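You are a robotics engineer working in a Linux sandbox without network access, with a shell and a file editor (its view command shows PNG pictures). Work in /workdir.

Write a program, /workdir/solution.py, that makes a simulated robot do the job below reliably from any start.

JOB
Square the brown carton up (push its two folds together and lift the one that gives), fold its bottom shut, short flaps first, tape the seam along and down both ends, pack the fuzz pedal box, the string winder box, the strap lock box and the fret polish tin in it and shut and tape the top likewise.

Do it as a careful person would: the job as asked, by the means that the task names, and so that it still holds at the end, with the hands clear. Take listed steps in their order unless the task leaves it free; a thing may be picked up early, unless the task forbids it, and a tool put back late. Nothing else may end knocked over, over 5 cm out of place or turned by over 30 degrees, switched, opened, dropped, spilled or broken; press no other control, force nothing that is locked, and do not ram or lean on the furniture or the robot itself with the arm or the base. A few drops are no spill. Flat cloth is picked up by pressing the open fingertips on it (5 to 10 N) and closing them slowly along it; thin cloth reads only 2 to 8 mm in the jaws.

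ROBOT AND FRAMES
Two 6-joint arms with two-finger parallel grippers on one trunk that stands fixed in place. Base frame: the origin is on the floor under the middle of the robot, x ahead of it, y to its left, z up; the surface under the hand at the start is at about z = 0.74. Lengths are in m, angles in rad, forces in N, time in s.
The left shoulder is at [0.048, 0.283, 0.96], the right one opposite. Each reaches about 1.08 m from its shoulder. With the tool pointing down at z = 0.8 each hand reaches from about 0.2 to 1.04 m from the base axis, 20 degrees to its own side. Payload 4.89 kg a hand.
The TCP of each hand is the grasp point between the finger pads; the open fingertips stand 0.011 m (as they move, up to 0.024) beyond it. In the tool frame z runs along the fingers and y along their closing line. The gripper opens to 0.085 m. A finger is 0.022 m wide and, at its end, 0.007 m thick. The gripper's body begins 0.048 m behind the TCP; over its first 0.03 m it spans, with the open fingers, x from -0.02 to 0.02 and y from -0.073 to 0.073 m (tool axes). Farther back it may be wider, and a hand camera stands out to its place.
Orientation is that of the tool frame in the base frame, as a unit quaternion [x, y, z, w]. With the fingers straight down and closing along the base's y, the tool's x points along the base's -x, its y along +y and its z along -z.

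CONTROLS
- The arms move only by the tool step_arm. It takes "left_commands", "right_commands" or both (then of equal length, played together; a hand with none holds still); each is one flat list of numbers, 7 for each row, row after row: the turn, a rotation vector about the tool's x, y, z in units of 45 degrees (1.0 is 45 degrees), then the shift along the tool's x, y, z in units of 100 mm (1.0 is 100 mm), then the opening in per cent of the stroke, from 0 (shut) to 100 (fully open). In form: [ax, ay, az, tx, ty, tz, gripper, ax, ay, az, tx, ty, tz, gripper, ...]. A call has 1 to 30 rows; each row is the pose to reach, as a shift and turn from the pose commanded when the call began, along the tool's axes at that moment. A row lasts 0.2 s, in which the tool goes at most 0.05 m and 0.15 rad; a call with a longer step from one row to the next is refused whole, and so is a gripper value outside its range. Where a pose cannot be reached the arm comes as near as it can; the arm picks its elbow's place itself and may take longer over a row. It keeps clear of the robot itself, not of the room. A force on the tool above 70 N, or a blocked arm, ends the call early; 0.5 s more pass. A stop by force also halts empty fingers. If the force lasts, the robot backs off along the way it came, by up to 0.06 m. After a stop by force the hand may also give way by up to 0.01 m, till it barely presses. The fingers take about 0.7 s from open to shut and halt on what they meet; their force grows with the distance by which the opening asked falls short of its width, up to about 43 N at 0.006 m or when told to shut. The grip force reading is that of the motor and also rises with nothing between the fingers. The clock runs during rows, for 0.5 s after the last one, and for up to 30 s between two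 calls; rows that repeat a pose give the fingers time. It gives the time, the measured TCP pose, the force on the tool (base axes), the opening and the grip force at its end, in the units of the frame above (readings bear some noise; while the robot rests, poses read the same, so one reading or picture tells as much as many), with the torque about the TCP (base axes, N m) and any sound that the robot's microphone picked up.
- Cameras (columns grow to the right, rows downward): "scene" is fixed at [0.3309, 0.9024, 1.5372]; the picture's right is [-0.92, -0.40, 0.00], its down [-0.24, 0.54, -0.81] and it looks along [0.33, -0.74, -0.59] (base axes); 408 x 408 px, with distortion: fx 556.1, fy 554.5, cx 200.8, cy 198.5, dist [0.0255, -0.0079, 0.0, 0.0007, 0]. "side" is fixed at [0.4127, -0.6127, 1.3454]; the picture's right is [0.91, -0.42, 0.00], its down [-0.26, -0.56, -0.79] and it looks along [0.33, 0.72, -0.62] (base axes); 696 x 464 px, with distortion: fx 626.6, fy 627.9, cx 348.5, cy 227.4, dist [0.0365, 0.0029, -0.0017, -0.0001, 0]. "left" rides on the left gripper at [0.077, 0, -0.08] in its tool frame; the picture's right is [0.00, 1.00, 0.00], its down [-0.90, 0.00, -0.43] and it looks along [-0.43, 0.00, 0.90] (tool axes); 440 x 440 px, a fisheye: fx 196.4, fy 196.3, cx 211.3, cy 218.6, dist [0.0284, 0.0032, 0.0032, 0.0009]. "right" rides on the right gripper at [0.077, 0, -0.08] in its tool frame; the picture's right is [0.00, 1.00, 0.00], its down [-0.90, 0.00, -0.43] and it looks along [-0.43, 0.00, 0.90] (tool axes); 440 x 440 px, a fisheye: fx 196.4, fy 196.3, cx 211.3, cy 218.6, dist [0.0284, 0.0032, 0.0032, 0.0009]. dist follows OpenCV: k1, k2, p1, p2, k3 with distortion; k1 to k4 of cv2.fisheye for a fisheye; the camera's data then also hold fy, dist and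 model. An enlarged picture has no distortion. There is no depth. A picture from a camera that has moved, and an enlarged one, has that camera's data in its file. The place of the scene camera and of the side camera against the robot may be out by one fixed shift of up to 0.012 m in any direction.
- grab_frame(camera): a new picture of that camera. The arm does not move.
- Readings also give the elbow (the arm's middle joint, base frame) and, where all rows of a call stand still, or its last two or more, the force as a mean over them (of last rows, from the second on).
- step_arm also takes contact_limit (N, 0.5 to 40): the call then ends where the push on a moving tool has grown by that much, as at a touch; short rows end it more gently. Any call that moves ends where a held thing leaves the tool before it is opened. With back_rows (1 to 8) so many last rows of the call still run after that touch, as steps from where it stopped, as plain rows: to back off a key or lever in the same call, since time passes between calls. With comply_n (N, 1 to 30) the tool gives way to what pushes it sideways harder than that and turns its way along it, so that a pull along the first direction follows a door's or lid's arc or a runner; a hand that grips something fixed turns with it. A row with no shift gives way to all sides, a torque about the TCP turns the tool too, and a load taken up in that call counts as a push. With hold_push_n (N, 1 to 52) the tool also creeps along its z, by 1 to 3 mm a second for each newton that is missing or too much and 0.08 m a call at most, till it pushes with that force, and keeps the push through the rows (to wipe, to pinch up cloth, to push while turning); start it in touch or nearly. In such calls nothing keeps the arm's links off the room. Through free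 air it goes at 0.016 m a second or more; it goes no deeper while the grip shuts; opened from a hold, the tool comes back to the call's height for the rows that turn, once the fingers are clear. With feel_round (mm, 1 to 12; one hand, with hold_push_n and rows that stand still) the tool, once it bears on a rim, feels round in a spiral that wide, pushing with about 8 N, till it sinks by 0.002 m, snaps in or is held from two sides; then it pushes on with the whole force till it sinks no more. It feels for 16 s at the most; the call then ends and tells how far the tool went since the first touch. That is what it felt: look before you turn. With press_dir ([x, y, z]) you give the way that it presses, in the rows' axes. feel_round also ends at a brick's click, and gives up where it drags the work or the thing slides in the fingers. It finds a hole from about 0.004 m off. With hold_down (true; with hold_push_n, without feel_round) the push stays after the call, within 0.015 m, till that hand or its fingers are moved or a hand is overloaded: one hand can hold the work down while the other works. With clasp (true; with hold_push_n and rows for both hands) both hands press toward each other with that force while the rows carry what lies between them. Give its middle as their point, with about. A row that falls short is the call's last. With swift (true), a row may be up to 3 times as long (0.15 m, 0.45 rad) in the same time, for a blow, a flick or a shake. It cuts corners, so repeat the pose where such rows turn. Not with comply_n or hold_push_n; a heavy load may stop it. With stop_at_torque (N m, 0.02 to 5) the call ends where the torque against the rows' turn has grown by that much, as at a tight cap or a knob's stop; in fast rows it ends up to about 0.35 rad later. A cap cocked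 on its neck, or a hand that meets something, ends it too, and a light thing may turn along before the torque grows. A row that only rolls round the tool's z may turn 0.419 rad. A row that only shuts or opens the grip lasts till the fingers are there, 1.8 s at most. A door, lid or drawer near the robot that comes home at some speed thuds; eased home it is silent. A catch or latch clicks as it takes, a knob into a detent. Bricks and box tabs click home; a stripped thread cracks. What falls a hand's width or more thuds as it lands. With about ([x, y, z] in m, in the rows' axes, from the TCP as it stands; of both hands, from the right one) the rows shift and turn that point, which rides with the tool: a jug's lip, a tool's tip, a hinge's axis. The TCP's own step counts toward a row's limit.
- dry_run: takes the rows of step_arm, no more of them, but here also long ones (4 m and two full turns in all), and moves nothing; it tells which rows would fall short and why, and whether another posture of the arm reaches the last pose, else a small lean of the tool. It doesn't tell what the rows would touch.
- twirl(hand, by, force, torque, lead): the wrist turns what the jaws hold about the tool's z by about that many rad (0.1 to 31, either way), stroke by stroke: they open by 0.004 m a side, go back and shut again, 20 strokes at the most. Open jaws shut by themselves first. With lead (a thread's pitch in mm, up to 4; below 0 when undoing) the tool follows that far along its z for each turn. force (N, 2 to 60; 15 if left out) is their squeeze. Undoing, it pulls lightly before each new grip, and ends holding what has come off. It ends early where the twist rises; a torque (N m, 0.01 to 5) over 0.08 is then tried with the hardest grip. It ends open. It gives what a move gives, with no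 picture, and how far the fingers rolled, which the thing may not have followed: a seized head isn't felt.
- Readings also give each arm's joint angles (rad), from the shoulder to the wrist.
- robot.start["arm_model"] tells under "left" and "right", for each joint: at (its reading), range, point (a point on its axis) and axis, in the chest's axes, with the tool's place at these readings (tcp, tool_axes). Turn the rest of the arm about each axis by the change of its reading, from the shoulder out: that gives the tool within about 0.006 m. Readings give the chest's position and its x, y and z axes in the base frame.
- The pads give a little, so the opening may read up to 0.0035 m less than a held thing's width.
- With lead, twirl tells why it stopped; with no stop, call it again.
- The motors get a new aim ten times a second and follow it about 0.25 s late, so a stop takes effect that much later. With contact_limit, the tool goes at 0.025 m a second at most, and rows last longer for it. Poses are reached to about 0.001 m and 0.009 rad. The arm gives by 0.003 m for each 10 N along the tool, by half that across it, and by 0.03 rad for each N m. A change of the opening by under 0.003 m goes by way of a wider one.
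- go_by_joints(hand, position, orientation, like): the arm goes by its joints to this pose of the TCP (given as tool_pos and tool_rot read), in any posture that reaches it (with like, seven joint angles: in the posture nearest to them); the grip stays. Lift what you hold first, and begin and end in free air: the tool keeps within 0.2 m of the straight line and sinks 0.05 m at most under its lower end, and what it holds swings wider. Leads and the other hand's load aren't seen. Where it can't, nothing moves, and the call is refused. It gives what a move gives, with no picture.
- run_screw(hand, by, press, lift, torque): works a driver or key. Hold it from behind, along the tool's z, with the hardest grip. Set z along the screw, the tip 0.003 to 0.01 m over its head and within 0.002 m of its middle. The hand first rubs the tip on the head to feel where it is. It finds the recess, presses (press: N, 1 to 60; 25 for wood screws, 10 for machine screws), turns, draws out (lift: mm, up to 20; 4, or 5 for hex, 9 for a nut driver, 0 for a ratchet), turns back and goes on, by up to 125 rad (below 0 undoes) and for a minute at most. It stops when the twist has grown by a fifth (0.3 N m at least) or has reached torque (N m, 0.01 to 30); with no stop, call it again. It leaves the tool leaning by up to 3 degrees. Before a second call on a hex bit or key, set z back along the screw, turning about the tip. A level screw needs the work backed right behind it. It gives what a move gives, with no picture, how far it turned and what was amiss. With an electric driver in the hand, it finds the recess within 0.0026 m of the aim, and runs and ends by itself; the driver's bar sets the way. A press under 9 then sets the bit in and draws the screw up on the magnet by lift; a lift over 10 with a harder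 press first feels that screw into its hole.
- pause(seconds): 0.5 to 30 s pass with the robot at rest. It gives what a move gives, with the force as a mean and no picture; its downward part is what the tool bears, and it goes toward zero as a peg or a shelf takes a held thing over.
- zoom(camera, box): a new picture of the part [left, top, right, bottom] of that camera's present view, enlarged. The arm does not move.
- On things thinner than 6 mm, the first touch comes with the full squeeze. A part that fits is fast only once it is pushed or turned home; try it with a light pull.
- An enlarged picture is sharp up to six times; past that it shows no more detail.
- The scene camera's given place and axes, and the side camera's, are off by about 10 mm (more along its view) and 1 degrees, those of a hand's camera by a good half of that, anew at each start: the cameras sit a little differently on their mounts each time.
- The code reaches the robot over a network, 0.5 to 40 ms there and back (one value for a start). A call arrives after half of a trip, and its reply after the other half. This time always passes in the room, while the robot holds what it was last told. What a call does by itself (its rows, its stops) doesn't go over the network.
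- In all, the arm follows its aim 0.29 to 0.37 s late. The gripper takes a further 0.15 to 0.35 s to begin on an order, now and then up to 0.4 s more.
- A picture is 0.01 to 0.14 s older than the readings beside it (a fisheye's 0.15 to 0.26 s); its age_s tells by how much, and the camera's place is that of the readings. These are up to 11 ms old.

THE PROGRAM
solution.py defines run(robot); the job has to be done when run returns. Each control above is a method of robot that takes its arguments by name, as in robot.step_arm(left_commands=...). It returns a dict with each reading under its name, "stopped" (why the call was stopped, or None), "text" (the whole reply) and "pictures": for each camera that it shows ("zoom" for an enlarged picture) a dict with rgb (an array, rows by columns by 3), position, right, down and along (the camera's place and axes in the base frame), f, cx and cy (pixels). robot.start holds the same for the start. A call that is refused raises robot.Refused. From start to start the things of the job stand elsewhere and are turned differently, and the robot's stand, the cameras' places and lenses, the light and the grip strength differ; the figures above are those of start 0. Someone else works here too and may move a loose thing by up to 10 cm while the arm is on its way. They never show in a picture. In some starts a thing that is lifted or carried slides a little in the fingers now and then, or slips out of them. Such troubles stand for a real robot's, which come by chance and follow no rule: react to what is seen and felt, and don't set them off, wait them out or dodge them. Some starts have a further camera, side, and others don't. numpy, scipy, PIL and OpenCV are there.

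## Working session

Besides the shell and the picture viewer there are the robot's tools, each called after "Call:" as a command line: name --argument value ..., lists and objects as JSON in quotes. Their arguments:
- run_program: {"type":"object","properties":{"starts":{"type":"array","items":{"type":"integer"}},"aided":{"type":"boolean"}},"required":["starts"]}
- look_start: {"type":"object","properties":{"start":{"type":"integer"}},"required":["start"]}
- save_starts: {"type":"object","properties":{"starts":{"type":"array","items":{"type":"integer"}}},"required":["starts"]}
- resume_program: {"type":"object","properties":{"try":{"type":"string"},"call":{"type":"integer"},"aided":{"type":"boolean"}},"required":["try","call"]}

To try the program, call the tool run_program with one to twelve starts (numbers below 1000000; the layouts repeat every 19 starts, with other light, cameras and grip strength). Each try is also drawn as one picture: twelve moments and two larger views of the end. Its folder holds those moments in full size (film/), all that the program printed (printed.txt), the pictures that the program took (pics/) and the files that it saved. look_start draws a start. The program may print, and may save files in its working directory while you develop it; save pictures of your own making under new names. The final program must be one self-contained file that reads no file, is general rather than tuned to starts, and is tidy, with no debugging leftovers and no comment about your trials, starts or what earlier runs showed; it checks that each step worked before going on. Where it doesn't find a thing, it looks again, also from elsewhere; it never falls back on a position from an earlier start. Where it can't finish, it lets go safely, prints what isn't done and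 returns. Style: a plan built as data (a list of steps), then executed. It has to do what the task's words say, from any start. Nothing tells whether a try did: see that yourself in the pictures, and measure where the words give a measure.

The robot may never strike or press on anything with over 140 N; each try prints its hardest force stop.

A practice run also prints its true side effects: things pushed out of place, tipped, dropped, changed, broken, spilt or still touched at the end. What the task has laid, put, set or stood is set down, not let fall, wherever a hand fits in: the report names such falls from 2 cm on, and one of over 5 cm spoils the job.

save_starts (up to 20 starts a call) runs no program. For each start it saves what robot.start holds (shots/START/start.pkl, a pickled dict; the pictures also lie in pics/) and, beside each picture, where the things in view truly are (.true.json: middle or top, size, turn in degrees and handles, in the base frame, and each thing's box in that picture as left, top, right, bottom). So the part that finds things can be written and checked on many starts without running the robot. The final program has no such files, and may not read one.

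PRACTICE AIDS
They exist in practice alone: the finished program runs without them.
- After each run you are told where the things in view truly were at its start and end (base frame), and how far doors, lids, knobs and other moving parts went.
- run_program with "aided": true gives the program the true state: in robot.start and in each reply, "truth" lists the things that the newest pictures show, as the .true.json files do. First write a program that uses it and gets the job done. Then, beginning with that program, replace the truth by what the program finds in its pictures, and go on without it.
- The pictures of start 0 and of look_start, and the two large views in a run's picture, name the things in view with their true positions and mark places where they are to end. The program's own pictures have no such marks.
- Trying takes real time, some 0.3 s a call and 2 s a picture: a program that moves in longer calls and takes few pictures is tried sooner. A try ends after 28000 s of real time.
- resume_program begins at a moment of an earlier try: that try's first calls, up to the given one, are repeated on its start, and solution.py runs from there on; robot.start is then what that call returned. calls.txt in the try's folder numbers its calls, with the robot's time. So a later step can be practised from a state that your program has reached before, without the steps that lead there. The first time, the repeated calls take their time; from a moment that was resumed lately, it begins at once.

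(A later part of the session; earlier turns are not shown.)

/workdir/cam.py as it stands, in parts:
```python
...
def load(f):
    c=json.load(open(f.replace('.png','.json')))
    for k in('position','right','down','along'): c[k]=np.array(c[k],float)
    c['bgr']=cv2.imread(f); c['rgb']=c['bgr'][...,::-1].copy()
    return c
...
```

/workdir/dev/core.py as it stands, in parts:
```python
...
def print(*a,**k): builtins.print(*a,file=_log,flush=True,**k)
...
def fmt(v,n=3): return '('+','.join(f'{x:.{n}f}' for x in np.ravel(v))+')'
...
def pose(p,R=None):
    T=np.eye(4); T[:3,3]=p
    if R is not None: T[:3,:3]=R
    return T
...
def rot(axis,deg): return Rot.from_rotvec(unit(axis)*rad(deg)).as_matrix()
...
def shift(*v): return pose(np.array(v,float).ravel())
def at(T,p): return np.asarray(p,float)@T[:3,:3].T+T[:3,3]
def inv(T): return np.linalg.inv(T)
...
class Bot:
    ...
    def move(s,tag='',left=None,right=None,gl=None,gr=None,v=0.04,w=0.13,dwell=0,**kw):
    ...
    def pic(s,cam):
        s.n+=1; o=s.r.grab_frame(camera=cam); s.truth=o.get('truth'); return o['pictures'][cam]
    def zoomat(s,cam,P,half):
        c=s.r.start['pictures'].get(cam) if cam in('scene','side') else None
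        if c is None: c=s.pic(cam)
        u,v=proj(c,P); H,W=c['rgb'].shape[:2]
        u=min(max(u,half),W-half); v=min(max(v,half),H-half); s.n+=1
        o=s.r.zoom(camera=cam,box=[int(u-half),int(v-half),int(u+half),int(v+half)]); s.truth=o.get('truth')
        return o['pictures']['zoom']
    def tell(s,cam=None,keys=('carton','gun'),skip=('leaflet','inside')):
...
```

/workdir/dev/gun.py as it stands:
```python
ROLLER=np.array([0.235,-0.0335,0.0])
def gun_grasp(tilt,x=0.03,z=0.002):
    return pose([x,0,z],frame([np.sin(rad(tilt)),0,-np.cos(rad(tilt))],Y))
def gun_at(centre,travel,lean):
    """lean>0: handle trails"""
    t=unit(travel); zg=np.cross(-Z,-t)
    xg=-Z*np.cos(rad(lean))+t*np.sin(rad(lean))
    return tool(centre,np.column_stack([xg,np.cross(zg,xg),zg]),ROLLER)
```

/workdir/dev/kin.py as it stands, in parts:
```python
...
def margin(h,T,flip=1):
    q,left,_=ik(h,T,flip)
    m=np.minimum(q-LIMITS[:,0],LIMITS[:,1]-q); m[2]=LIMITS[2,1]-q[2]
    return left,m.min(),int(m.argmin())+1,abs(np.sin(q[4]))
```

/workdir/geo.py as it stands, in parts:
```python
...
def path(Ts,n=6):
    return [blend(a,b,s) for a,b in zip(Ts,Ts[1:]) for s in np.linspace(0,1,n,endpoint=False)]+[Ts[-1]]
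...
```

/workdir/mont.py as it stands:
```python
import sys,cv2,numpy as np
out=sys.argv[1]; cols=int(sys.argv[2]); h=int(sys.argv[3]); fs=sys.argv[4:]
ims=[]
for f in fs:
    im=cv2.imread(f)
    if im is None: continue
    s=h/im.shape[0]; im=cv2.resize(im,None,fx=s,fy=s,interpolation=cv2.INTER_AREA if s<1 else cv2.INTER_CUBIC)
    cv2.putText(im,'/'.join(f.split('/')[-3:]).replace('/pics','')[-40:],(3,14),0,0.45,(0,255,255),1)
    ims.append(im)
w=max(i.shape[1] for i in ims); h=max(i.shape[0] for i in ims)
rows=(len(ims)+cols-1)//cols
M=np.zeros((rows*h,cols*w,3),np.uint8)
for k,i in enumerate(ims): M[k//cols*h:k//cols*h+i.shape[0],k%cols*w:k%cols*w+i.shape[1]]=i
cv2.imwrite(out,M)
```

```bash
cd /workdir; cat dev/sq.py dev/st.py dev/gun.py dev/e7.py; cat dev/kin.py; cat geo.py kk.py; cat mk lg
```

```text
def left_stop(C,y,lean,z=-0.001):
    return C@tool([0,y,z+0.014*np.sin(rad(lean))],frame([0,-np.sin(rad(lean)),-np.cos(rad(lean))],Y),[0,-0.007,tip(0)])
def right_push(C,y,z,lean):
    return C@tool([0,y,z],frame([0,-np.sin(rad(lean)),-np.cos(rad(lean))],Y),[0,0.007,tip(0)-0.010])
def open_tube(b,C,C1):
    b.move('over',left=left_stop(C,0.112,9,0.1),right=right_push(C,-0.252,0.12,10),gl=0,gr=0)
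    b.move('down',left=left_stop(C,0.112,9),right=right_push(C,-0.252,0.012,10),v=0.02)
    b.move('in',left=left_stop(C,0.094,9),right=right_push(C,-0.236,0.012,10),v=0.003)
    b.move('push',left=left_stop(C,0.086,9),right=right_push(C,-0.228,0.032,10),v=0.003);b.tell(keys=('right wall',))
    def st(a,pre,s):
        K=blend(C,C1,s)
        return left_stop(K,0.1-pre,max(9,a-45)),right_push(K,-0.101-0.14*np.cos(rad(a))+pre,0.003+0.14*np.sin(rad(a))+0.0045+0.002,10+a*0.2)
    P=[st(*k) for k in[(18,.007,0),(30,.003,0),(40,.002,.1),(50,.001,.4),(60,.001,.7),(70,.001,1),(80,.001,1)]]
    b.move('lift',left=[p[0] for p in P],right=[p[1] for p in P],v=0.008);b.tell('right')
    P=[st(*k) for k in[(70,0,1),(60,-.001,1),(50,-.002,1),(40,-.003,1),(35,-.006,1),(35,-.02,1)]]
    b.move('ease',left=[p[0] for p in P],right=[p[1] for p in P],v=0.01);b.tell()
def wall_pinch(C,theta,s=0.095,depth=0.025,tilt=5):
    """hand on the right bottom flap; C lies on its front wall"""
    u=np.array([0,-np.cos(rad(theta)),np.sin(rad(theta))]); n=np.array([0,-np.sin(rad(theta)),-np.cos(rad(theta))])
    p=np.array([-0.12+depth,-0.1,0.003])+u*s+n*0.0015
    return C@pose(p,frame(X*np.cos(rad(tilt))-u*np.sin(rad(tilt)),-n))
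def truth_carton(b):
    tr={t['name']:t for t in b.o['truth']}
    c=tr['brown carton inside']
    return pose([c['top'][0],c['top'][1],0.74],rot(Z,c['yaw']+90))@shift(0.045,0,0)
def truth_theta(b):
    for t in b.o['truth']:
        if 'wall' in t['name']: return 180-t['now'] if 'back' in t['name'] else t['now']
LIE=pose([0,0.07,0.1205],np.column_stack([-Z,X,-Y]))
def short_finger(S,zr,side,a,r=0.052,lean=0):
    """closed finger on the short flap at x=side*0.0985, flap folded in by a"""
    a=rad(a); u=np.array([-side*np.sin(a),0,np.cos(a)]); n=np.array([side*np.cos(a),0,np.sin(a)])
    p=np.array([side*0.0985,0,zr])+u*r+n*0.0015
    k=np.clip(np.cos(a)/0.3,-1,1)
    return S@tool(p+X*side*0.011*k,rot(X,lean)@DOWN,[0,0,tip(0)])
def long_hold(S,zr,out,x=0.0,r=0.062,pitch=0):
    u=np.array([0,np.sin(rad(out)),np.cos(rad(out))])
    return S@pose(np.array([x,0.0685,zr])+u*r,rot(X,-out)@rot(Y,-pitch)@DOWN)
def carry(Ks,G,centre,n=8):
    c=shift(centre)
    return [blend(A@c,B@c,s)@inv(c)@G for A,B in zip(Ks,Ks[1:]) for s in np.linspace(0,1,n+1)[1:]]
def tip_up(C,S,n=16):
    """carton poses from lying to standing, its far lower edge on the bench"""
    E=shift(0.1205,0,0); A=C@E; B=S@LIE@E
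    y0=np.degrees(np.arctan2(C[1,0],C[0,0])); y1=np.degrees(np.arctan2(S[1,0],S[0,0]))-90
    out=[]
    for s in np.linspace(0,1,n+1):
        k=np.clip((s-0.15)/0.85,0,1); R=rot(Z,y0+(y1-y0)*k)@rot(Y,90*min(1,s/0.9))
        K=pose([0,0,0],R)@inv(E); c=at(K,[0,0,.07])
        want=at(C,[0,0,.07])*(1-s)+at(S@LIE,[0,0,.07])*s
        out.append(shift(want[0]-c[0],want[1]-c[1],0.74+0.001+0.006*np.clip((s-.65)/.15,0,1))@K)
    return out
def flap_finger(S,zr,out,a,yaw=0,along=0.0,press=0.003):
    """closed finger riding the edge of the flap on side out (unit x or y), folded in by a"""
    out=np.array(out,float); w=0.1015 if abs(out[0])>.5 else 0.072
    R=rot(Z,yaw)@DOWN; half=0.011 if abs(R[:,0]@out)>.7 else 0.007
    r=0.072-press*np.clip((60-a)/30,0,1); a_=rad(a)
    inward=np.interp(a,[0,50,90,135],[0,0,-0.008,-0.004])+r*np.sin(a_)
    z=r*np.cos(a_)+0.0015*np.sin(a_) if a<=90 else -(inward-half)*np.tan(a_-np.pi/2)+0.0015
    p=out*(w-inward)+Z*(zr+z)+np.cross(Z,out)*along
    return S@tool(p,R,[0,0,tip(0)])
def truth_stand(b,zr=0.171):
    tr={t['name']:t for t in b.truth}; c=tr['brown carton inside']
    return pose([c['top'][0],c['top'][1],.74],rot(Z,(c['yaw']+90)%180-90))
def truth_walls(b):
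    tr={t['name'].replace('brown carton ',''):t for t in b.truth}
    f=tr['brown carton']; yaw=(f['yaw']+90)%180-90; R=rot(Z,yaw)
    c=np.array(f['centre']); 
    if 'back wall' in tr: c=(c+tr['back wall']['centre'])/2
    else: c=c-R[:,1]*0.072
    return pose([c[0],c[1],.74],R)
ACROSS=rot(Z,-90)@DOWN
def spread(S,zr,dz,y=-0.035,g=100):
    """open right hand on both short flaps"""
    return S@tool([0,y,zr+dz],rot(Z,90)@DOWN,[0,0,tip(g)])
def long_finger(S,zr,side,a,x=0.0,lean=25,r=0.058):
    """closed finger behind the long flap at y=side*0.072, camera outward"""
    a_=rad(a); u=np.array([0,-side*np.sin(a_),np.cos(a_)]); n=np.array([0,side*np.cos(a_),np.sin(a_)])
    p=np.array([x,side*.072,zr])+u*r+n*0.002
    R=rot(X,-side*lean)@rot(Z,-90*side)@DOWN
    k=np.clip((90-lean-a)/10,-1,1)
    return S@tool(p,R,[-0.011*k,0,tip(0)])
def ride(S,zr,side,a,x=0.0,lean=20):
    """closed fingertip on the edge of the long flap at y=side*0.072"""
    a_=rad(a); u=np.array([0,-side*np.sin(a_),np.cos(a_)]); n=np.array([0,side*np.cos(a_),np.sin(a_)])
    R=rot(X,-side*lean)@rot(Z,-90*side)@DOWN
    h=np.array([x,side*.072,zr])+n*0.002*np.sin(a_)
    if a<=90-lean: return S@tool(h+u*.072,R,[0,0,tip(0)])
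    return S@tool(h+u*np.interp(a,[90-lean,90],[.061,.054]),R,[0.011,0,tip(0)])
def straddle(S,zr,x,dz=0.0,back=0,g=35,y=0.0):
    R=rot(Y,-back)@DOWN
    return S@tool([x,y,zr+0.002+dz],R,[0.011 if back else 0,0,tip(g)])
ROLLER=np.array([0.235,-0.0335,0.0])
def gun_grasp(tilt,x=0.03,z=0.002):
    return pose([x,0,z],frame([np.sin(rad(tilt)),0,-np.cos(rad(tilt))],Y))
def gun_at(centre,travel,lean):
    """lean>0: handle trails"""
    t=unit(travel); zg=np.cross(-Z,-t)
    xg=-Z*np.cos(rad(lean))+t*np.sin(rad(lean))
    return tool(centre,np.column_stack([xg,np.cross(zg,xg),zg]),ROLLER)
def run(robot):
    b=Bot(robot,dict(left=100,right=0))
    b.pic('right'); S=truth_walls(b)
    LF=lambda a: ride(S,.172,1,a,-.01,np.interp(a,[0,55],[20,35]))
    b.move('over',right=spread(S,.168,.11,-.04),left=shift(0,.0,.08)@LF(0),gl=0,gr=100)
    b.move('hold',right=spread(S,.168,-.002,-.04),left=shift(0,0,.01)@LF(0),v=.015,dwell=2)
    b.move('touch',left=shift(0,0,-.006)@LF(0),v=.002,contact_limit=3); off=b.T['left'][:3,3]-LF(0)[:3,3]; print(fmt(off,4))
    P=lambda a: shift(off*np.clip((70-a)/30,0,1))@LF(a)@shift(0,0,.004*np.clip((60-a)/20,0,1))
    b.move('fold',left=[P(a) for a in np.linspace(0,90,19)],v=.01,dwell=2);b.tell()
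    b.move('press',left=shift(0,0,-.004)@b.T['left'],dwell=2);b.tell()
    if [t['now'] for t in b.o['truth'] if 'front bottom' in t['name']][0]<80: return
    if not b.move('off',right=spread(S,.168,.11,-.04)): return
    b.tell('right'); S=truth_walls(b)
    RF=lambda a: long_finger(S,.172,-1,a,.02,r=.06,lean=30)
    b.move('round',right=[shift(0,-.03,.08)@RF(0),shift(0,-.02,0)@RF(0)],gr=0)
    for a0,a1 in((0,20),(20,45),(45,90)):
        b.move('fold',right=[RF(a) for a in np.linspace(a0,a1,8)],v=.01,dwell=2);b.tell()
    b.move('press',right=shift(0,0,-.003)@b.T['right'],dwell=2);b.tell()
    b.move('along',left=shift(-.055,0,.004)@b.T['left'],right=shift(.04,0,.002)@b.T['right'],v=.01);b.tell()
    b.move('swing',left=straddle(S,.172,-.06,.002,30,0,.018),v=.01);b.tell()
    b.move('open',left=straddle(S,.172,-.06,.002,30,40,0.0),gl=40,v=.004);b.tell()
    b.move('press',left=straddle(S,.172,-.06,-.006,30,40,0.0),dwell=2);b.tell()
    b.move('off',right=[shift(0,-.02,.08)@b.T['right'],pose([.72,-.36,1.03],DOWN)],gr=60);b.tell('right')
    G=pose([0.717,-0.398,0.769],rot(Z,5)); H=gun_grasp(45)
    b.move('to gun',right=G@H@shift(0,0,-.07)); b.move('in',right=G@H,v=.02); b.move('grip',gr=0,dwell=5)
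    b.move('lift',right=shift(-.02,0,.2)@G@H,dwell=3); b.tell('left')
LIMITS=np.array([[-2.967,2.967],[-1.658,1.955],[0.035,2.862],[-1.152,4.765],[-2.967,2.967],[-3.054,3.054]])
def ik(h,T,flip=1):
    """joint angles, reach left (m) and link points for a TCP pose"""
    s=1 if h=='left' else -1
    base=np.array([0.06,0.42*s,0.96]); zt=T[:3,2]
    W=T[:3,3]-0.242*zt; d=W-base; r=np.hypot(d[0],d[1])
    psi=np.arctan2(d[1],d[0])+s*np.arcsin(min(1,0.134/r))
    f=np.array([np.cos(psi),np.sin(psi),0]); n=np.array([-f[1],f[0],0])
    e=flip*unit(np.cross(zt,n)); P=W-0.1*e
    a,b=(P-base)@f,P[2]-base[2]; L=np.hypot(a,b)
    q3=np.arccos(np.clip((L*L-.425**2-.392**2)/(2*.425*.392),-1,1))
    q2=np.arctan2(a,b)-np.arctan2(.392*np.sin(q3),.425+.392*np.cos(q3))
    q4=(q2+q3+np.pi/2-np.arctan2(e@f,e[2])+1.335)%(2*np.pi)-1.335
    q5=flip*np.arccos(np.clip(-s*zt@n,-1,1))
    q6=-s*np.arctan2(e@T[:3,1],-e@T[:3,0])
    E=base+.425*(f*np.sin(q2)+Z*np.cos(q2))
    pts=dict(shoulder=base-s*.138*n,elbow_in=E-s*.138*n,elbow=E-s*.007*n,w1=P+s*.127*n,w2=P,w3=W)
    return np.array([-s*psi,q2,q3,q4,q5,q6]),0.8168-L,pts
def margin(h,T,flip=1):
    q,left,_=ik(h,T,flip)
    m=np.minimum(q-LIMITS[:,0],LIMITS[:,1]-q); m[2]=LIMITS[2,1]-q[2]
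    return left,m.min(),int(m.argmin())+1,abs(np.sin(q[4]))
from kk import *
def boxpts(lo,hi,st=0.006):
    ax=[np.linspace(a,b,max(2,int(np.ceil((b-a)/st))+1)) for a,b in zip(lo,hi)]
    P=np.stack(np.meshgrid(*ax,indexing='ij'),-1).reshape(-1,3)
    return P[((np.abs(P-lo)<1e-9)|(np.abs(P-hi)<1e-9)).any(1)]
def segpts(a,b,hx,r,st=0.006):
    out=[]
    for s in np.linspace(0,1,max(2,int(np.hypot(a[0]-b[0],a[1]-b[1])/st)+1)):
        y,z=a[0]*(1-s)+b[0]*s,a[1]*(1-s)+b[1]*s
        for x in np.linspace(-hx,hx,5):
            for t in np.arange(6)*np.pi/3: out.append([x,y+r*np.cos(t),z+r*np.sin(t)])
    return np.array(out)
def cyl(a,b,r,st=0.012):
    a=np.array(a,float);b=np.array(b,float);u=unit(b-a);v=unit(np.cross(u,[.3,.5,.81]));w=np.cross(u,v)
    t=np.linspace(0,2*np.pi,max(8,int(2*np.pi*r/st)),endpoint=False)
    ring=np.outer(np.cos(t),v)+np.outer(np.sin(t),w)
    return np.vstack([a+(b-a)*s+ring*r for s in np.linspace(0,1,int(np.linalg.norm(b-a)/st)+2)]+[e+ring*r*k for e in(a,b) for k in(.3,.65)])
from functools import lru_cache
@lru_cache(None)
def hand(g):
    h=g*0.000425; t=tip(g); parts={}
    pad=np.vstack([boxpts(np.array([-.011,h,t-.0375]),np.array([.011,h+.007,t]),.004),boxpts(np.array([-.011,h+.007,t-.0375]),np.array([.011,h+.0115,t-.007]),.005)])
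    k=(h+.021+.003*g/100,t-.05); o=(np.interp(g,[0,50,100],[.054,.06,.061]),np.interp(g,[0,50,100],[-.061,-.072,-.084]))
    f2=segpts((h+.008,t-.042),k,.0135,.006); f3=segpts(k,o,.0135,.006); f5=segpts(o,(.035,-.085),.0135,.006)
    f4=segpts((h+.008,t-.055),(.013,-.083),.018,.006)
    m=lambda P:np.vstack([P,P*[1,-1,1]])
    parts['pad']=m(pad); parts['link']=m(np.vstack([f2,f3,f4,f5,segpts((.015,-.056),(.034,-.085),.018,.008)]))
    parts['body']=cyl([0,0,-.101],[0,0,-.19],.037,.009)
    parts['plug']=boxpts(np.array([-.053,-.017,-.117]),np.array([-.031,.017,-.082]),.008)
    c=boxpts(np.array([-.0125,-.0125,-.0125]),np.array([.0125,.0125,.0125]),.008)@rot(Y,-25.4).T+[.079,0,-.097]
    parts['cam']=np.vstack([c,cyl([.036,0,-.119],[.07,0,-.103],.004,.006)])
    return parts
def body(h,T,g,arm=True):
    parts={k:at(T,v) for k,v in hand(int(round(g))).items()}
    if arm:
        q,_,p=ik(h,T); zt=T[:3,2]; n=unit(p['w1']-p['w2']); e=unit(p['w3']-p['w2'])
        parts['w3']=cyl(p['w3']-zt*.058,p['w3']+zt*.06,.04,.02)
        parts['w2']=cyl(p['w2']-e*.058,p['w2']+e*.06,.04,.02)
        parts['w1']=cyl(p['w1']+n*.058,p['w2'],.04,.02)
        parts['fore']=cyl(p['elbow'],p['w1'],.045,.03)
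    return parts
def box(T,lo,hi):
    lo=np.array(lo,float);hi=np.array(hi,float); return (T@shift((lo+hi)/2),np.abs(hi-lo)/2)
def sdf(B,P):
    d=np.abs(at(inv(B[0]),P))-B[1]
    return np.linalg.norm(np.maximum(d,0),axis=1)+np.minimum(d.max(1),0)
def tube(C,th,bot=(0,0,0,0),top=(0,0,0,0)):
    """lying frame: x along the tube, front wall on z=0; flaps front,right,back,left"""
    u=np.array([0,-np.cos(rad(th)),np.sin(rad(th))])*.137
    A=np.array([0,.0985,.0015]);B=np.array([0,-.0985,.0015]); out={}
    for n,a,b,fb,ft in zip(('front','right','back','left'),(A,B,B+u,A+u),(B,B+u,A+u,A),bot,top):
        y=unit(a-b); F=C@pose((a+b)/2,np.column_stack([X,y,np.cross(X,y)])); L=np.linalg.norm(a-b)/2
        out[n]=box(F,[-.0505,-L,-.0015],[.0505,L,.0015])
        out[n+'B']=box(F@about([-.0505,0,0],Y,fb),[-.1205,-L+.003,-.0015],[-.0505,L-.003,.0015])
        out[n+'T']=box(F@about([.0505,0,0],Y,-ft),[.1205,-L+.003,-.0015],[.0505,L-.003,.0015])
    return out
def room(dx=0,dy=0):
    R=shift(dx,dy,0)
    return dict(bench=box(R,[.6,-1.2,.70],[1.15,.295,.74]),green=box(R,[.24,.295,.7],[1.15,1,.76]),
      card=box(R@about([.905,0,.74],Y,30),[.905,-.31,.74],[.93,.12,1.06]))
def clear(parts,obs,lim=0.02,skip=()):
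    r=[]
    for k,P in parts.items():
        for n,B in obs.items():
            if (k,n) in skip: continue
            d=sdf(B,P).min()
            if d<lim: r.append((d,k,n))
    return sorted(r)
def show(r,n=4): return ' '.join(f'{k}/{o}:{d*1000:.0f}' for d,k,o in r[:n])
def between(A,B,lim=.05):
    from scipy.spatial import cKDTree
    r=[]
    for k,P in A.items():
        t=cKDTree(P)
        for n,Q in B.items():
            d=t.query(Q)[0].min()
            if d<lim: r.append((d,k,n))
    return sorted(r)
def path(Ts,n=6):
    return [blend(a,b,s) for a,b in zip(Ts,Ts[1:]) for s in np.linspace(0,1,n,endpoint=False)]+[Ts[-1]]
def stand(S,zr,near=0,far=0,left=0,right=0,low=None):
    """standing carton, zr = height of the long flaps' hinges"""
    out={}
    for n,d,w,L,a,dz in(('near',-X,.102,.072,near,-.004),('far',X,.102,.072,far,-.004),('lft',Y,.072,.102,left,0),('rgt',-Y,.072,.102,right,0)):
        F=S@pose(d*w+Z*(zr+dz),np.column_stack([d,np.cross(Z,d),Z]))
        out[n+'W']=box(F,[-.002,-L,-(zr+dz)],[.002,L,0])
        out[n]=box(F@about([0,0,0],Y,-a),[-.002,-L+.004,0],[.002,L-.004,.072])
    return out
import sys,builtins
src=open('/workdir/dev/core.py').read().replace("_log=open('log.txt','w')","import sys;_log=sys.stdout")
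exec(src)
for f in ('kin','sq','gun'): exec(open(f'/workdir/dev/{f}.py').read())
for f in ('st',): exec(open(f'/workdir/dev/{f}.py').read())
#!/bin/bash
cd /workdir; cat dev/core.py "$@" > solution.py; python3 -m py_compile solution.py
#!/bin/bash
# lg [npics] [cols] [height]: log of the last run and a montage of its last pictures
cd /workdir; d=$(ls -d runs/* | tail -1); echo $d $(tail -1 $d/calls.txt); cut -c1-${W:-200} $d/log.txt | sed 's/red tape gun.*//' | grep -vE "${V:-^$}"
[ -n "$1" ] && python3 mont.py v/a.png ${2:-4} ${3:-320} $(ls $d/pics/*.png | tail -$1); true
```

```bash
cd /workdir; ls runs/025_start0 runs/025_start0/pics runs/025_start0/film; tail -5 runs/025_start0/calls.txt; cat dev/e8.py; cat start0/pics/000_scene.json | head -50; cat shots/0/pics/*scene.true.json | python3 -c "
import json,sys
d=json.load(sys.stdin)
for t in (d if isinstance(d,list) else d.get('things',d)): print(t)
"
```

```text
runs/025_start0:
calls.txt
film
film.png
log.txt
pics
printed.txt
solution.py

runs/025_start0/film:
00_206s.png
01_206s.png
02_220s.png
03_220s.png
04_220s.png
05_234s.png
06_234s.png
07_247s.png
08_247s.png
09_247s.png
10_256s.png
11_256s.png

runs/025_start0/pics:
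119_right.json
119_right.png
127_right.json
127_right.png
140_right.json
140_right.png
145_left.json
145_left.png
106 249.2 s step_arm
107 250.6 s step_arm
108 253.3 s step_arm
109 255.8 s step_arm
110 255.8 s grab_frame
def run(robot):
    b=Bot(robot)
    Rl=frame([0,-1,0],[1,0,0])@rot(Y,25.4)
    b.move('pose',left=pose([.55,.28,1.2],Rl),right=pose([.55,-.3,1.05],DOWN),dwell=3)
    for g,yaw in((100,0),(100,90),(0,90)):
        b.move('turn',right=pose([.55,-.3,1.05],rot(Z,yaw)@DOWN),gr=g,dwell=5)
        b.zoomat('left',[.55,-.3,1.17],55); print(b.measured('right').tolist())
{"position": [0.3309, 0.9024, 1.5372], "right": [-0.9151, -0.4033, 0.0], "down": [-0.237, 0.5378, -0.8091], "along": [0.3263, -0.7403, -0.5877], "f": 556.1, "cx": 200.8, "cy": 198.5, "fy": 554.5, "dist": [0.0255, -0.0079, 0.0, 0.0007, 0], "model": "radial", "age_s": 0.02}{'name': 'brown carton', 'centre': [0.763, -0.03, 0.742], 'size': [0.2, 0.101, 0.004], 'yaw': -90.0, 'tilt': 0, 'foot_top_z': [0.74, 0.743], 'box': [156, 237, 199, 251]}
{'name': 'fuzz pedal box', 'centre': [0.68, 0.146, 0.761], 'size': [0.105, 0.055, 0.042], 'yaw': -159.0, 'tilt': 0, 'foot_top_z': [0.74, 0.782], 'box': [170, 253, 222, 287]}
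{'name': 'brown carton inside', 'top': [0.718, -0.03, 0.813], 'size': [0.188, 0.128], 'yaw': -90.0}
{'name': 'string winder box', 'centre': [0.904, 0.191, 0.755], 'size': [0.1, 0.04, 0.03], 'yaw': -164.0, 'tilt': 0, 'foot_top_z': [0.74, 0.77], 'box': [67, 243, 119, 269]}
{'name': 'strap lock box', 'centre': [0.656, 0.241, 0.753], 'size': [0.07, 0.046, 0.026], 'yaw': -92.0, 'tilt': 0, 'foot_top_z': [0.74, 0.766], 'box': [168, 287, 206, 327]}
{'name': 'fret polish tin', 'centre': [0.8, 0.198, 0.755], 'size': [0.051, 0.051, 0.03], 'yaw': -60.0, 'tilt': 0, 'foot_top_z': [0.74, 0.77], 'box': [121, 258, 147, 285]}
{'name': 'bridge saddle', 'centre': [0.54, 0.355, 0.749], 'size': [0.021, 0.016, 0.018], 'yaw': -90.0, 'tilt': 0, 'foot_top_z': [0.74, 0.758], 'box': [213, 364, 226, 383]}
{'name': 'brown carton back bottom flap', 'centre': [0.677, -0.17, 0.751], 'handles': [[0.649, -0.202, 0.751]], 'moves': 'turns', 'axis': [0.0, -1.0, 0.0], 'pivot': [0.712, -0.17, 0.751], 'now': 0.0, 'shut_open': [90.0, 0.0], 'box': [232, 175, 277, 220]}
{'name': 'bass knob', 'centre': [0.596, 0.355, 0.749], 'size': [0.02, 0.02, 0.018], 'yaw': -90.0, 'tilt': 0, 'foot_top_z': [0.74, 0.758], 'box': [184, 355, 197, 370]}
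{'name': 'brown carton right bottom flap', 'centre': [0.681, -0.2, 0.744], 'handles': [[0.653, -0.178, 0.743]], 'moves': 'turns', 'axis': [0.0, 1.0, -0.03], 'pivot': [0.716, -0.2, 0.744], 'now': -0.0, 'shut_open': [90.0, 0.0]}
{'name': 'brown carton back wall', 'centre': [0.763, -0.17, 0.751], 'moves': 'turns', 'axis': [-1.0, 0.0, 0.0], 'pivot': [0.763, -0.27, 0.749], 'now': 178.0, 'shut_open': [90.0, 0.0], 'box': [184, 162, 231, 213]}
{'name': 'brown carton right wall', 'centre': [0.763, -0.2, 0.744], 'moves': 'turns', 'axis': [-1.0, 0.0, 0.0], 'pivot': [0.763, -0.13, 0.743], 'now': 2.0, 'shut_open': [90.0, 0.0]}
{'name': 'bridge saddle', 'centre': [0.54, 0.41, 0.749], 'size': [0.021, 0.016, 0.018], 'yaw': -90.0, 'tilt': 0, 'foot_top_z': [0.74, 0.758], 'box': [200, 389, 214, 409]}
{'name': 'bridge thumb nut', 'centre': [0.596, 0.41, 0.75], 'size': [0.025, 0.025, 0.02], 'yaw': -90.0, 'tilt': 0, 'foot_top_z': [0.74, 0.76], 'box': [169, 378, 184, 397]}
{'name': 'bass knob', 'centre': [0.652, 0.41, 0.749], 'size': [0.02, 0.02, 0.018], 'yaw': -90.0, 'tilt': 0, 'foot_top_z': [0.74, 0.758], 'box': [141, 368, 153, 384]}
{'name': 'red tape gun', 'centre': [0.809, -0.373, 0.769], 'size': [0.307, 0.125, 0.058], 'yaw': 5.0, 'tilt': 0, 'foot_top_z': [0.74, 0.798], 'handles': [[0.717, -0.398, 0.769]], 'box': [187, 115, 224, 156]}
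```

View /workdir/start0/pics/000_side.png

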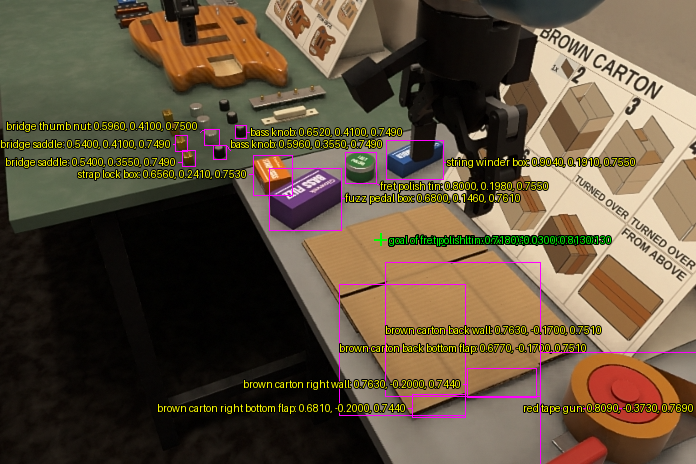

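```bash
cd /workdir; python3 mont.py v/a.png 2 480 runs/025_start0/film/11_256s.png runs/025_start0/pics/145_left.png; cat runs/025_start0/printed.txt | head -30; tail -12 runs/025_start0/log.txt | cut -c1-250
```

```text
   TRUTH C@[0.714, -0.024, 0.861],y-168.0,t90 babo=90 bato=0 baW=87 frbo=88 frto=3 lebo=90 leto=-0 ribo=90 rito=0 riW=93
[16] open  l:(666,-110,941) e0.6/0.6 F(-0.1,2.3,3.8) M(0.11,-0.02,-0.01) g34
   TRUTH C@[0.71, -0.03, 0.861],y-164.0,t90 babo=90 bato=1 baW=88 frbo=88 frto=0 lebo=90 leto=-0 ribo=90 rito=0 riW=92
[17] press  l:(666,-110,939) e5.7/0.7 F(-0.5,1.5,12.2) M(0.10,-0.03,-0.04) g34
   TRUTH C@[0.71, -0.03, 0.861],y-164.0,t90 babo=90 bato=1 baW=88 frbo=90 frto=0 lebo=90 leto=-0 ribo=90 rito=0 riW=92
[18] off  r:(721,-361,1029) e1.9/0.6 F(0.0,0.6,1.2) M(0.00,0.00,0.00) g51
   TRUTH C@[0.71, -0.03, 0.861],y-164.0,t90 babo=90 bato=1 baW=88 frbo=90 frto=0 lebo=90 leto=-0 ribo=90 rito=0 riW=92
[20] to gun  r:(699,-398,819) e2.7/0.4 F(-0.2,-0.8,0.5) M(0.01,-0.01,-0.02) g51
[21] in  r:(747,-396,772) e1.3/0.5 F(-0.2,-0.3,-0.4) M(0.00,-0.01,0.02) g51
[22] grip  r:(747,-397,772) e1.9/0.4 F(-0.0,0.2,1.8) M(-0.02,0.12,0.01) g22
[23] lift  r:(726,-394,972) e2.0/0.7 F(-0.3,0.3,-3.8) M(-0.15,0.38,0.00) g22
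   TRUTH C@[0.71, -0.03, 0.861],y-164.0,t90 babo=90 bato=1 baW=88 frbo=90 frto=0 lebo=90 ribo=90 rito=0 riW=92 red tape gun@[0.787, -0.371, 0.969],y5.0,t0
```

View /workdir/v/a.png

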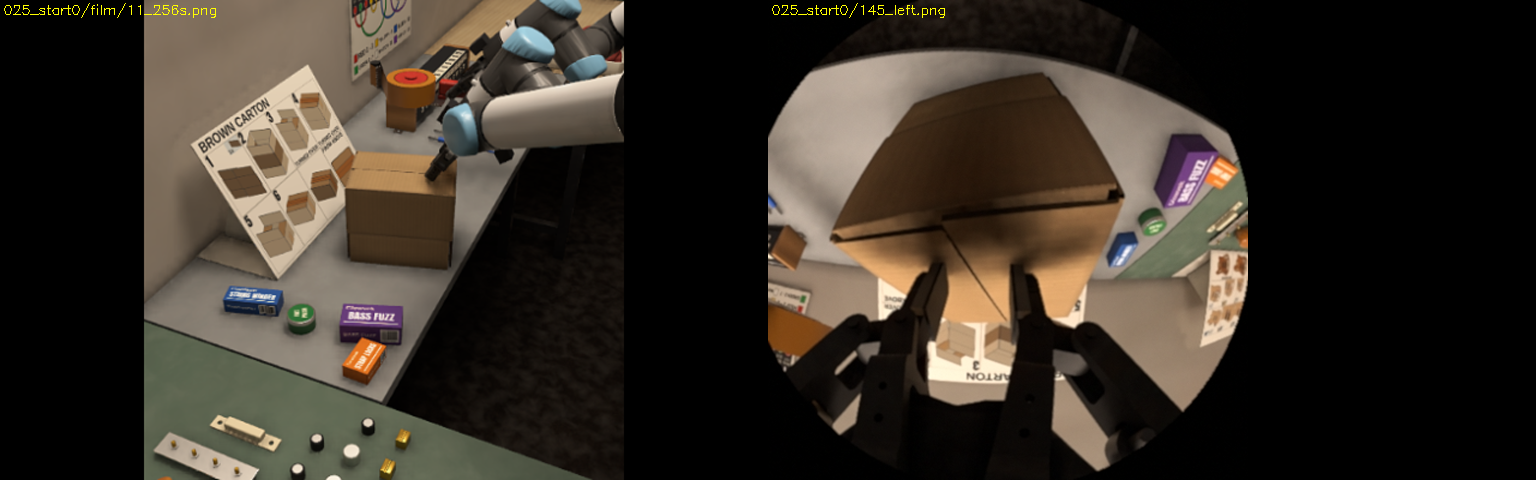

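```bash
cd /workdir; cat > dev/e9.py <<'EOF'
def run(robot):
    b=Bot(robot,dict(left=40,right=0))
    S=pose([.733,-.099,.74],rot(Z,16)); H=gun_grasp(45); top=.174
    K=lambda x,z,lean: S@gun_at([x,0,z],-X,lean)@H
    b.move('up',right=[shift(0,0,.1)@b.T['right'],K(.135,top+.06,0)],dwell=2)
    b.zoomat('side',at(S,[.135,0,top+.1]),110); b.zoomat('scene',at(S,[.135,0,top+.1]),70)
    b.move('down',right=K(.135,top-.05,0),dwell=2)
    b.move('touch',right=K(.105,top-.05,0),v=.002,contact_limit=3);b.tell()
    x0=at(inv(S)@b.T['right']@inv(H),ROLLER); print('roller',fmt(x0,4))
    b.zoomat('side',at(S,[.11,0,top-.03]),60); b.zoomat('scene',at(S,[.11,0,top-.03]),40)
    b.move('press',right=K(x0[0]-.002,top-.05,0),dwell=3);b.tell()
    b.move('rise',right=K(x0[0]-.002,top-.01,0),v=.005,dwell=2);b.tell()
    b.zoomat('side',at(S,[.11,0,top-.03]),60); b.zoomat('scene',at(S,[.11,0,top-.03]),40)
    print(b.o['text']); print(b.truth)
EOF
cat > /tmp/c.py <<'EOF'
import sys; sys.path.insert(0,'/workdir')
from kk import *
S=pose([.733,-.099,.74],rot(Z,16)); H=gun_grasp(45); top=.174
K=lambda x,z,lean: S@gun_at([x,0,z],-X,lean)@H
for a in[(.135,top+.06,0),(.135,top-.05,0),(.1,top+.012,20),(0,top+.012,20),(-.1,top+.012,0),(-.115,top-.05,-45),(-.115,top-.05,-70),(-.115,top-.05,-90)]:
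    T=K(*a); print(a,fmt(T[:3,3]),fmt(ik('right',T)[0],2),fmt(margin('right',T),2))
print(fmt(ik('right',shift(-.02,0,.2)@pose([0.717,-0.398,0.769],rot(Z,5))@H)[0],2))
EOF
python3 /tmp/c.py; ./mk dev/sq.py dev/st.py dev/gun.py dev/e9.py
```

```text
(0.135, 0.23399999999999999, 0) (0.896,-0.054,1.179) (0.08,1.10,0.00,0.90,0.81,1.29) (-0.08,0.86,2.00,0.72)
(0.135, 0.12399999999999999, 0) (0.896,-0.054,1.069) (0.08,1.21,0.00,1.01,0.81,1.29) (-0.04,0.74,2.00,0.72)
(0.1, 0.186, 20) (0.927,-0.045,1.107) (0.09,1.19,0.00,0.69,0.86,1.34) (-0.15,0.76,2.00,0.76)
(0, 0.186, 20) (0.831,-0.073,1.107) (0.07,1.15,0.00,0.63,0.87,1.32) (-0.06,0.80,2.00,0.77)
(-0.1, 0.186, 0) (0.670,-0.119,1.131) (0.00,0.41,1.22,1.36,0.82,1.19) (0.15,1.55,2.00,0.73)
(-0.115, 0.12399999999999999, -45) (0.506,-0.166,1.033) (-0.21,-0.10,2.36,2.48,0.54,0.86) (0.51,0.50,3.00,0.51)
(-0.115, 0.12399999999999999, -70) (0.449,-0.183,0.966) (-0.39,0.19,2.76,3.27,0.26,0.58) (0.66,0.10,3.00,0.25)
(-0.115, 0.12399999999999999, -90) (0.426,-0.189,0.897) (-0.49,1.10,2.48,-1.12,0.02,1.57) (0.55,0.03,4.00,0.02)
(-0.25,0.33,2.06,3.15,1.33,-0.25)
```

```bash
cd /workdir; cat > dev/e9.py <<'EOF'
def run(robot):
    b=Bot(robot,dict(left=40,right=0))
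    S=pose([.733,-.099,.74],rot(Z,16)); H=gun_grasp(45); top=.174
    K=lambda x,z,lean: S@gun_at([x,0,z],-X,lean)@H
    b.move('up',right=[shift(0,0,.1)@b.T['right'],shift(0,-.13,0)@K(.03,top+.03,-15)],dwell=2)
    b.zoomat('side',at(S,[.03,-.13,top+.08]),110); b.zoomat('scene',at(S,[.03,-.13,top+.08]),50); b.pic('right')
    b.move('down',right=[K(.135,top+.03,-32),K(.15,top-.01,-24),K(.14,top-.05,-15)],dwell=2)
    b.move('touch',right=K(.105,top-.05,-15),v=.002,contact_limit=3);b.tell()
    x0=at(inv(S)@b.T['right']@inv(H),ROLLER); print('roller',fmt(x0,4))
    b.zoomat('side',at(S,[.11,0,top-.03]),60); b.zoomat('scene',at(S,[.11,0,top-.03]),40)
    b.move('press',right=K(x0[0]-.002,top-.05,-15),dwell=3);b.tell()
    b.move('rise',right=K(x0[0]-.002,top-.01,-20),v=.005,dwell=2);b.tell()
    b.zoomat('side',at(S,[.11,0,top-.03]),60); b.zoomat('scene',at(S,[.11,0,top-.03]),40)
    print(b.o['text']); print([t for t in b.truth if 'tape' in t['name']])
EOF
cat > /tmp/c.py <<'EOF'
import sys; sys.path.insert(0,'/workdir')
from kk import *
S=pose([.733,-.099,.74],rot(Z,16)); H=gun_grasp(45); top=.174
K=lambda x,z,lean: S@gun_at([x,0,z],-X,lean)@H
for a in[(.135,top+.03,-32),(.15,top-.01,-24),(.14,top-.05,-15),(.115,top-.01,-20),(.1,top+.012,-20),(.05,top+.012,-5)]:
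    T=K(*a); print(a,fmt(T[:3,3]),fmt(ik('right',T)[0],2),fmt(margin('right',T),3))
print(fmt(margin('right',shift(0,-.13,0)@K(.03,top+.03,-15))))
EOF
python3 /tmp/c.py; ./mk dev/sq.py dev/st.py dev/gun.py dev/e9.py
```

```text
(0.135, 0.204, -32) (0.786,-0.086,1.136) (0.02,0.51,1.26,2.06,0.68,1.21) (0.156,1.443,2.000,0.625)
(0.15, 0.16399999999999998, -24) (0.827,-0.074,1.105) (0.04,0.67,1.02,1.86,0.71,1.23) (0.103,1.281,2.000,0.655)
(0.14, 0.12399999999999999, -15) (0.848,-0.068,1.071) (0.05,0.82,0.80,1.64,0.75,1.25) (0.065,1.140,2.000,0.683)
(0.115, 0.16399999999999998, -20) (0.807,-0.080,1.108) (0.03,0.64,1.04,1.77,0.73,1.22) (0.107,1.316,2.000,0.667)
(0.1, 0.186, -20) (0.793,-0.084,1.130) (0.03,0.59,1.06,1.74,0.73,1.22) (0.111,1.363,2.000,0.667)
(0.05, 0.186, -5) (0.797,-0.083,1.133) (0.04,0.74,0.71,1.31,0.79,1.24) (0.051,1.211,2.000,0.712)
(0.128,1.506,2.000,0.698)
```

Call:
resume_program --try "025_start0" --call 110 --aided true

```text
start 0: the program ran to its end; ended at 273 s after 18 calls; force stops 0; side effects: gear carton back bottom is still touched; gear carton front bottom is still touched; carton gun is still touched; picture: runs/026_start0/film.png
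truly, at the start (base frame, m): brown carton middle [0.763, -0.03, 0.742], turned -90.0 degrees; fuzz pedal box middle [0.68, 0.146, 0.761], turned -159.0 degrees; brown carton inside top [0.718, -0.03, 0.813], turned -90.0 degrees; string winder box middle [0.904, 0.191, 0.755], turned -164.0 degrees; strap lock box middle [0.656, 0.241, 0.753], turned -92.0 degrees; fret polish tin middle [0.8, 0.198, 0.755], turned -60.0 degrees; bridge saddle middle [0.54, 0.355, 0.749], turned -90.0 degrees; brown carton back bottom flap middle [0.677, -0.17, 0.751], turned to 0.0 degrees (shut 90.0, open 0.0); bass knob middle [0.596, 0.355, 0.749], turned -90.0 degrees; brown carton right bottom flap middle [0.681, -0.2, 0.744], turned to -0.0 degrees (shut 90.0, open 0.0); brown carton back wall middle [0.763, -0.17, 0.751], turned to 178.0 degrees (shut 90.0, open 0.0); brown carton right wall middle [0.763, -0.2, 0.744], turned to 2.0 degrees (shut 90.0, open 0.0); bridge saddle middle [0.54, 0.41, 0.749], turned -90.0 degrees; bridge thumb nut middle [0.596, 0.41, 0.75], turned -90.0 degrees; bass knob middle [0.652, 0.41, 0.749], turned -90.0 degrees; red tape gun middle [0.809, -0.373, 0.769], turned 5.0 degrees
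truly, at the end (base frame, m): brown carton middle [0.71, -0.031, 0.862], turned -164.0 degrees; fuzz pedal box middle [0.678, 0.165, 0.761], turned -160.0 degrees; brown carton inside top [0.729, -0.1, 0.906], turned -164.0 degrees; string winder box middle [0.904, 0.191, 0.755], turned -164.0 degrees; strap lock box middle [0.656, 0.241, 0.753], turned -92.0 degrees; fret polish tin middle [0.8, 0.198, 0.755], turned -60.0 degrees; brown carton right bottom flap middle [0.668, -0.115, 0.909], turned to 89.6 degrees (shut 90.0, open 0.0); brown carton front bottom flap middle [0.719, -0.065, 0.914], turned to 88.0 degrees (shut 90.0, open 0.0); brown carton right wall middle [0.634, -0.127, 0.861], turned to 92.4 degrees (shut 90.0, open 0.0); brown carton back bottom flap middle [0.745, -0.133, 0.913], turned to 88.4 degrees (shut 90.0, open 0.0); red tape gun middle [0.842, -0.067, 1.055], turned 16.0 degrees; brown carton back wall middle [0.754, -0.167, 0.862], turned to 87.6 degrees (shut 90.0, open 0.0); brown carton left bottom flap middle [0.796, -0.083, 0.909], turned to 89.6 degrees (shut 90.0, open 0.0); brown carton right top flap middle [0.634, -0.126, 0.779], turned to 0.0 degrees (shut 90.0, open 0.0); brown carton left wall middle [0.83, -0.072, 0.862], turned to 92.4 degrees (shut 90.0, open 0.0); brown carton front top flap middle [0.71, -0.031, 0.775], turned to 0.1 degrees (shut 90.0, open 0.0)
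truly, parts that move: brown carton back bottom flap turns from 90 (shut) to 0 (open) degrees: 0 at the start, -0.3 to 90.3 on the way, 88.4 at the end; brown carton right bottom flap turns from 90 (shut) to 0 (open) degrees: -0 at the start, -0 to 93.5 on the way, 89.6 at the end; brown carton back wall turns from 90 (shut) to 0 (open) degrees: 178 at the start, 87.4 to 178 on the way, 87.6 at the end; brown carton right wall turns from 90 (shut) to 0 (open) degrees: 2 at the start, 2 to 92.6 on the way, 92.4 at the end; brown carton front bottom flap turns from 90 (shut) to 0 (open) degrees: -0.5 at the start, -0.5 to 90.4 on the way, 88 at the end; brown carton left bottom flap turns from 90 (shut) to 0 (open) degrees: 64.6 at the start, 64.6 to 94.8 on the way, 89.6 at the end; brown carton left wall turns from 90 (shut) to 0 (open) degrees: 87.5 at the start, 87.2 to 92.6 on the way, 92.4 at the end; brown carton right top flap turns from 90 (shut) to 0 (open) degrees: 0 at the start, 0 to 0 on the way, 0 at the end
```

```bash
cd /workdir; W=400 ./lg 7 4 400
```

```text
runs/026_start0 128 272.5 s zoom
[1] up  r:(743,-229,1150) e1.5/0.5 F(-0.3,-0.0,-4.0) M(-0.06,0.18,0.03) g22
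[7] down  r:(851,-71,1071) e4.7/0.5 F(0.1,-0.1,-4.3) M(-0.05,0.18,0.02) g22
[8] touch  r:(820,-78,1070) e5.8/1.3 F(1.5,-0.3,-4.5) M(0.04,-0.12,0.02) g22
    >> stopped in row 18 (right hand): the force on the tool changed by as much as was asked; the commanded pose now lies on the row's line, as far along as the tool got
   TRUTH C@[0.71, -0.03, 0.862],y-164.0,t90 babo=89 baW=88 frbo=88 frto=0 lebo=90 leW=92 ribo=90 rito=0 riW=92 
roller (0.1150,-0.0021,0.1233)
[13] press  r:(823,-76,1071) e0.7/0.4 F(3.9,1.1,-4.2) M(0.14,-0.54,0.05) g22
    >> heard: rip
   TRUTH C@[0.71, -0.031, 0.862],y-164.0,t90 babo=88 baW=88 frbo=88 frto=0 lebo=90 leW=92 ribo=90 rito=0 riW=92 
[14] rise  r:(806,-80,1108) e1.0/0.3 F(2.9,0.8,-4.4) M(0.10,-0.43,0.07) g22
   TRUTH C@[0.71, -0.031, 0.862],y-164.0,t90 babo=88 baW=88 frbo=88 frto=0 lebo=90 leW=92 ribo=90 rito=0 riW=92 
time: 272.4
left_tool_pos: [0.6651, -0.1104, 0.9409]
left_tool_rot: [-0.044, 0.963, 0.011, 0.264]
left_ft_force: [-1.6, 0.0, 6.6]
left_mean force: [-1.61, 0.06, 6.21]
left_ft_torque: [-0.02, 0.05, 0.0]
left_finger_gap: 0.0344
left_gripper_force: 1.2
left_joint angles: [0.658, 0.693, 0.0, 1.347, 2.45, 1.925, 0.675]
left_elbow: [0.2697, 0.2529, 1.2861]
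right_tool_pos: [0.8057, -0.0797, 1.1084]
right_tool_rot: [0.493, 0.767, 0.355, -0.206]
right_ft_force: [2.6, 1.0, -4.1]
right_mean force: [2.92, 0.78, -4.44]
right_ft_torque: [0.1, -0.43, 0.07]
right_finger_gap: 0.0219
right_gripper_force: 43.5
right_joint angles: [0.033, 0.639, 0.0, 1.038, 1.766, 0.728, 1.215]
right_elbow: [0.3108, -0.4021, 1.3017]
right joints allow a turn about the tool's z of: [1.745, -4.189]
chest position: [-0.0001, -0.0001, 0.9599]
chest axes: [[1.0, 0.0, 0.0], [0.0, 1.0, 0.0], [0.0, 0.0, 1.0]]
[{'name': '
```

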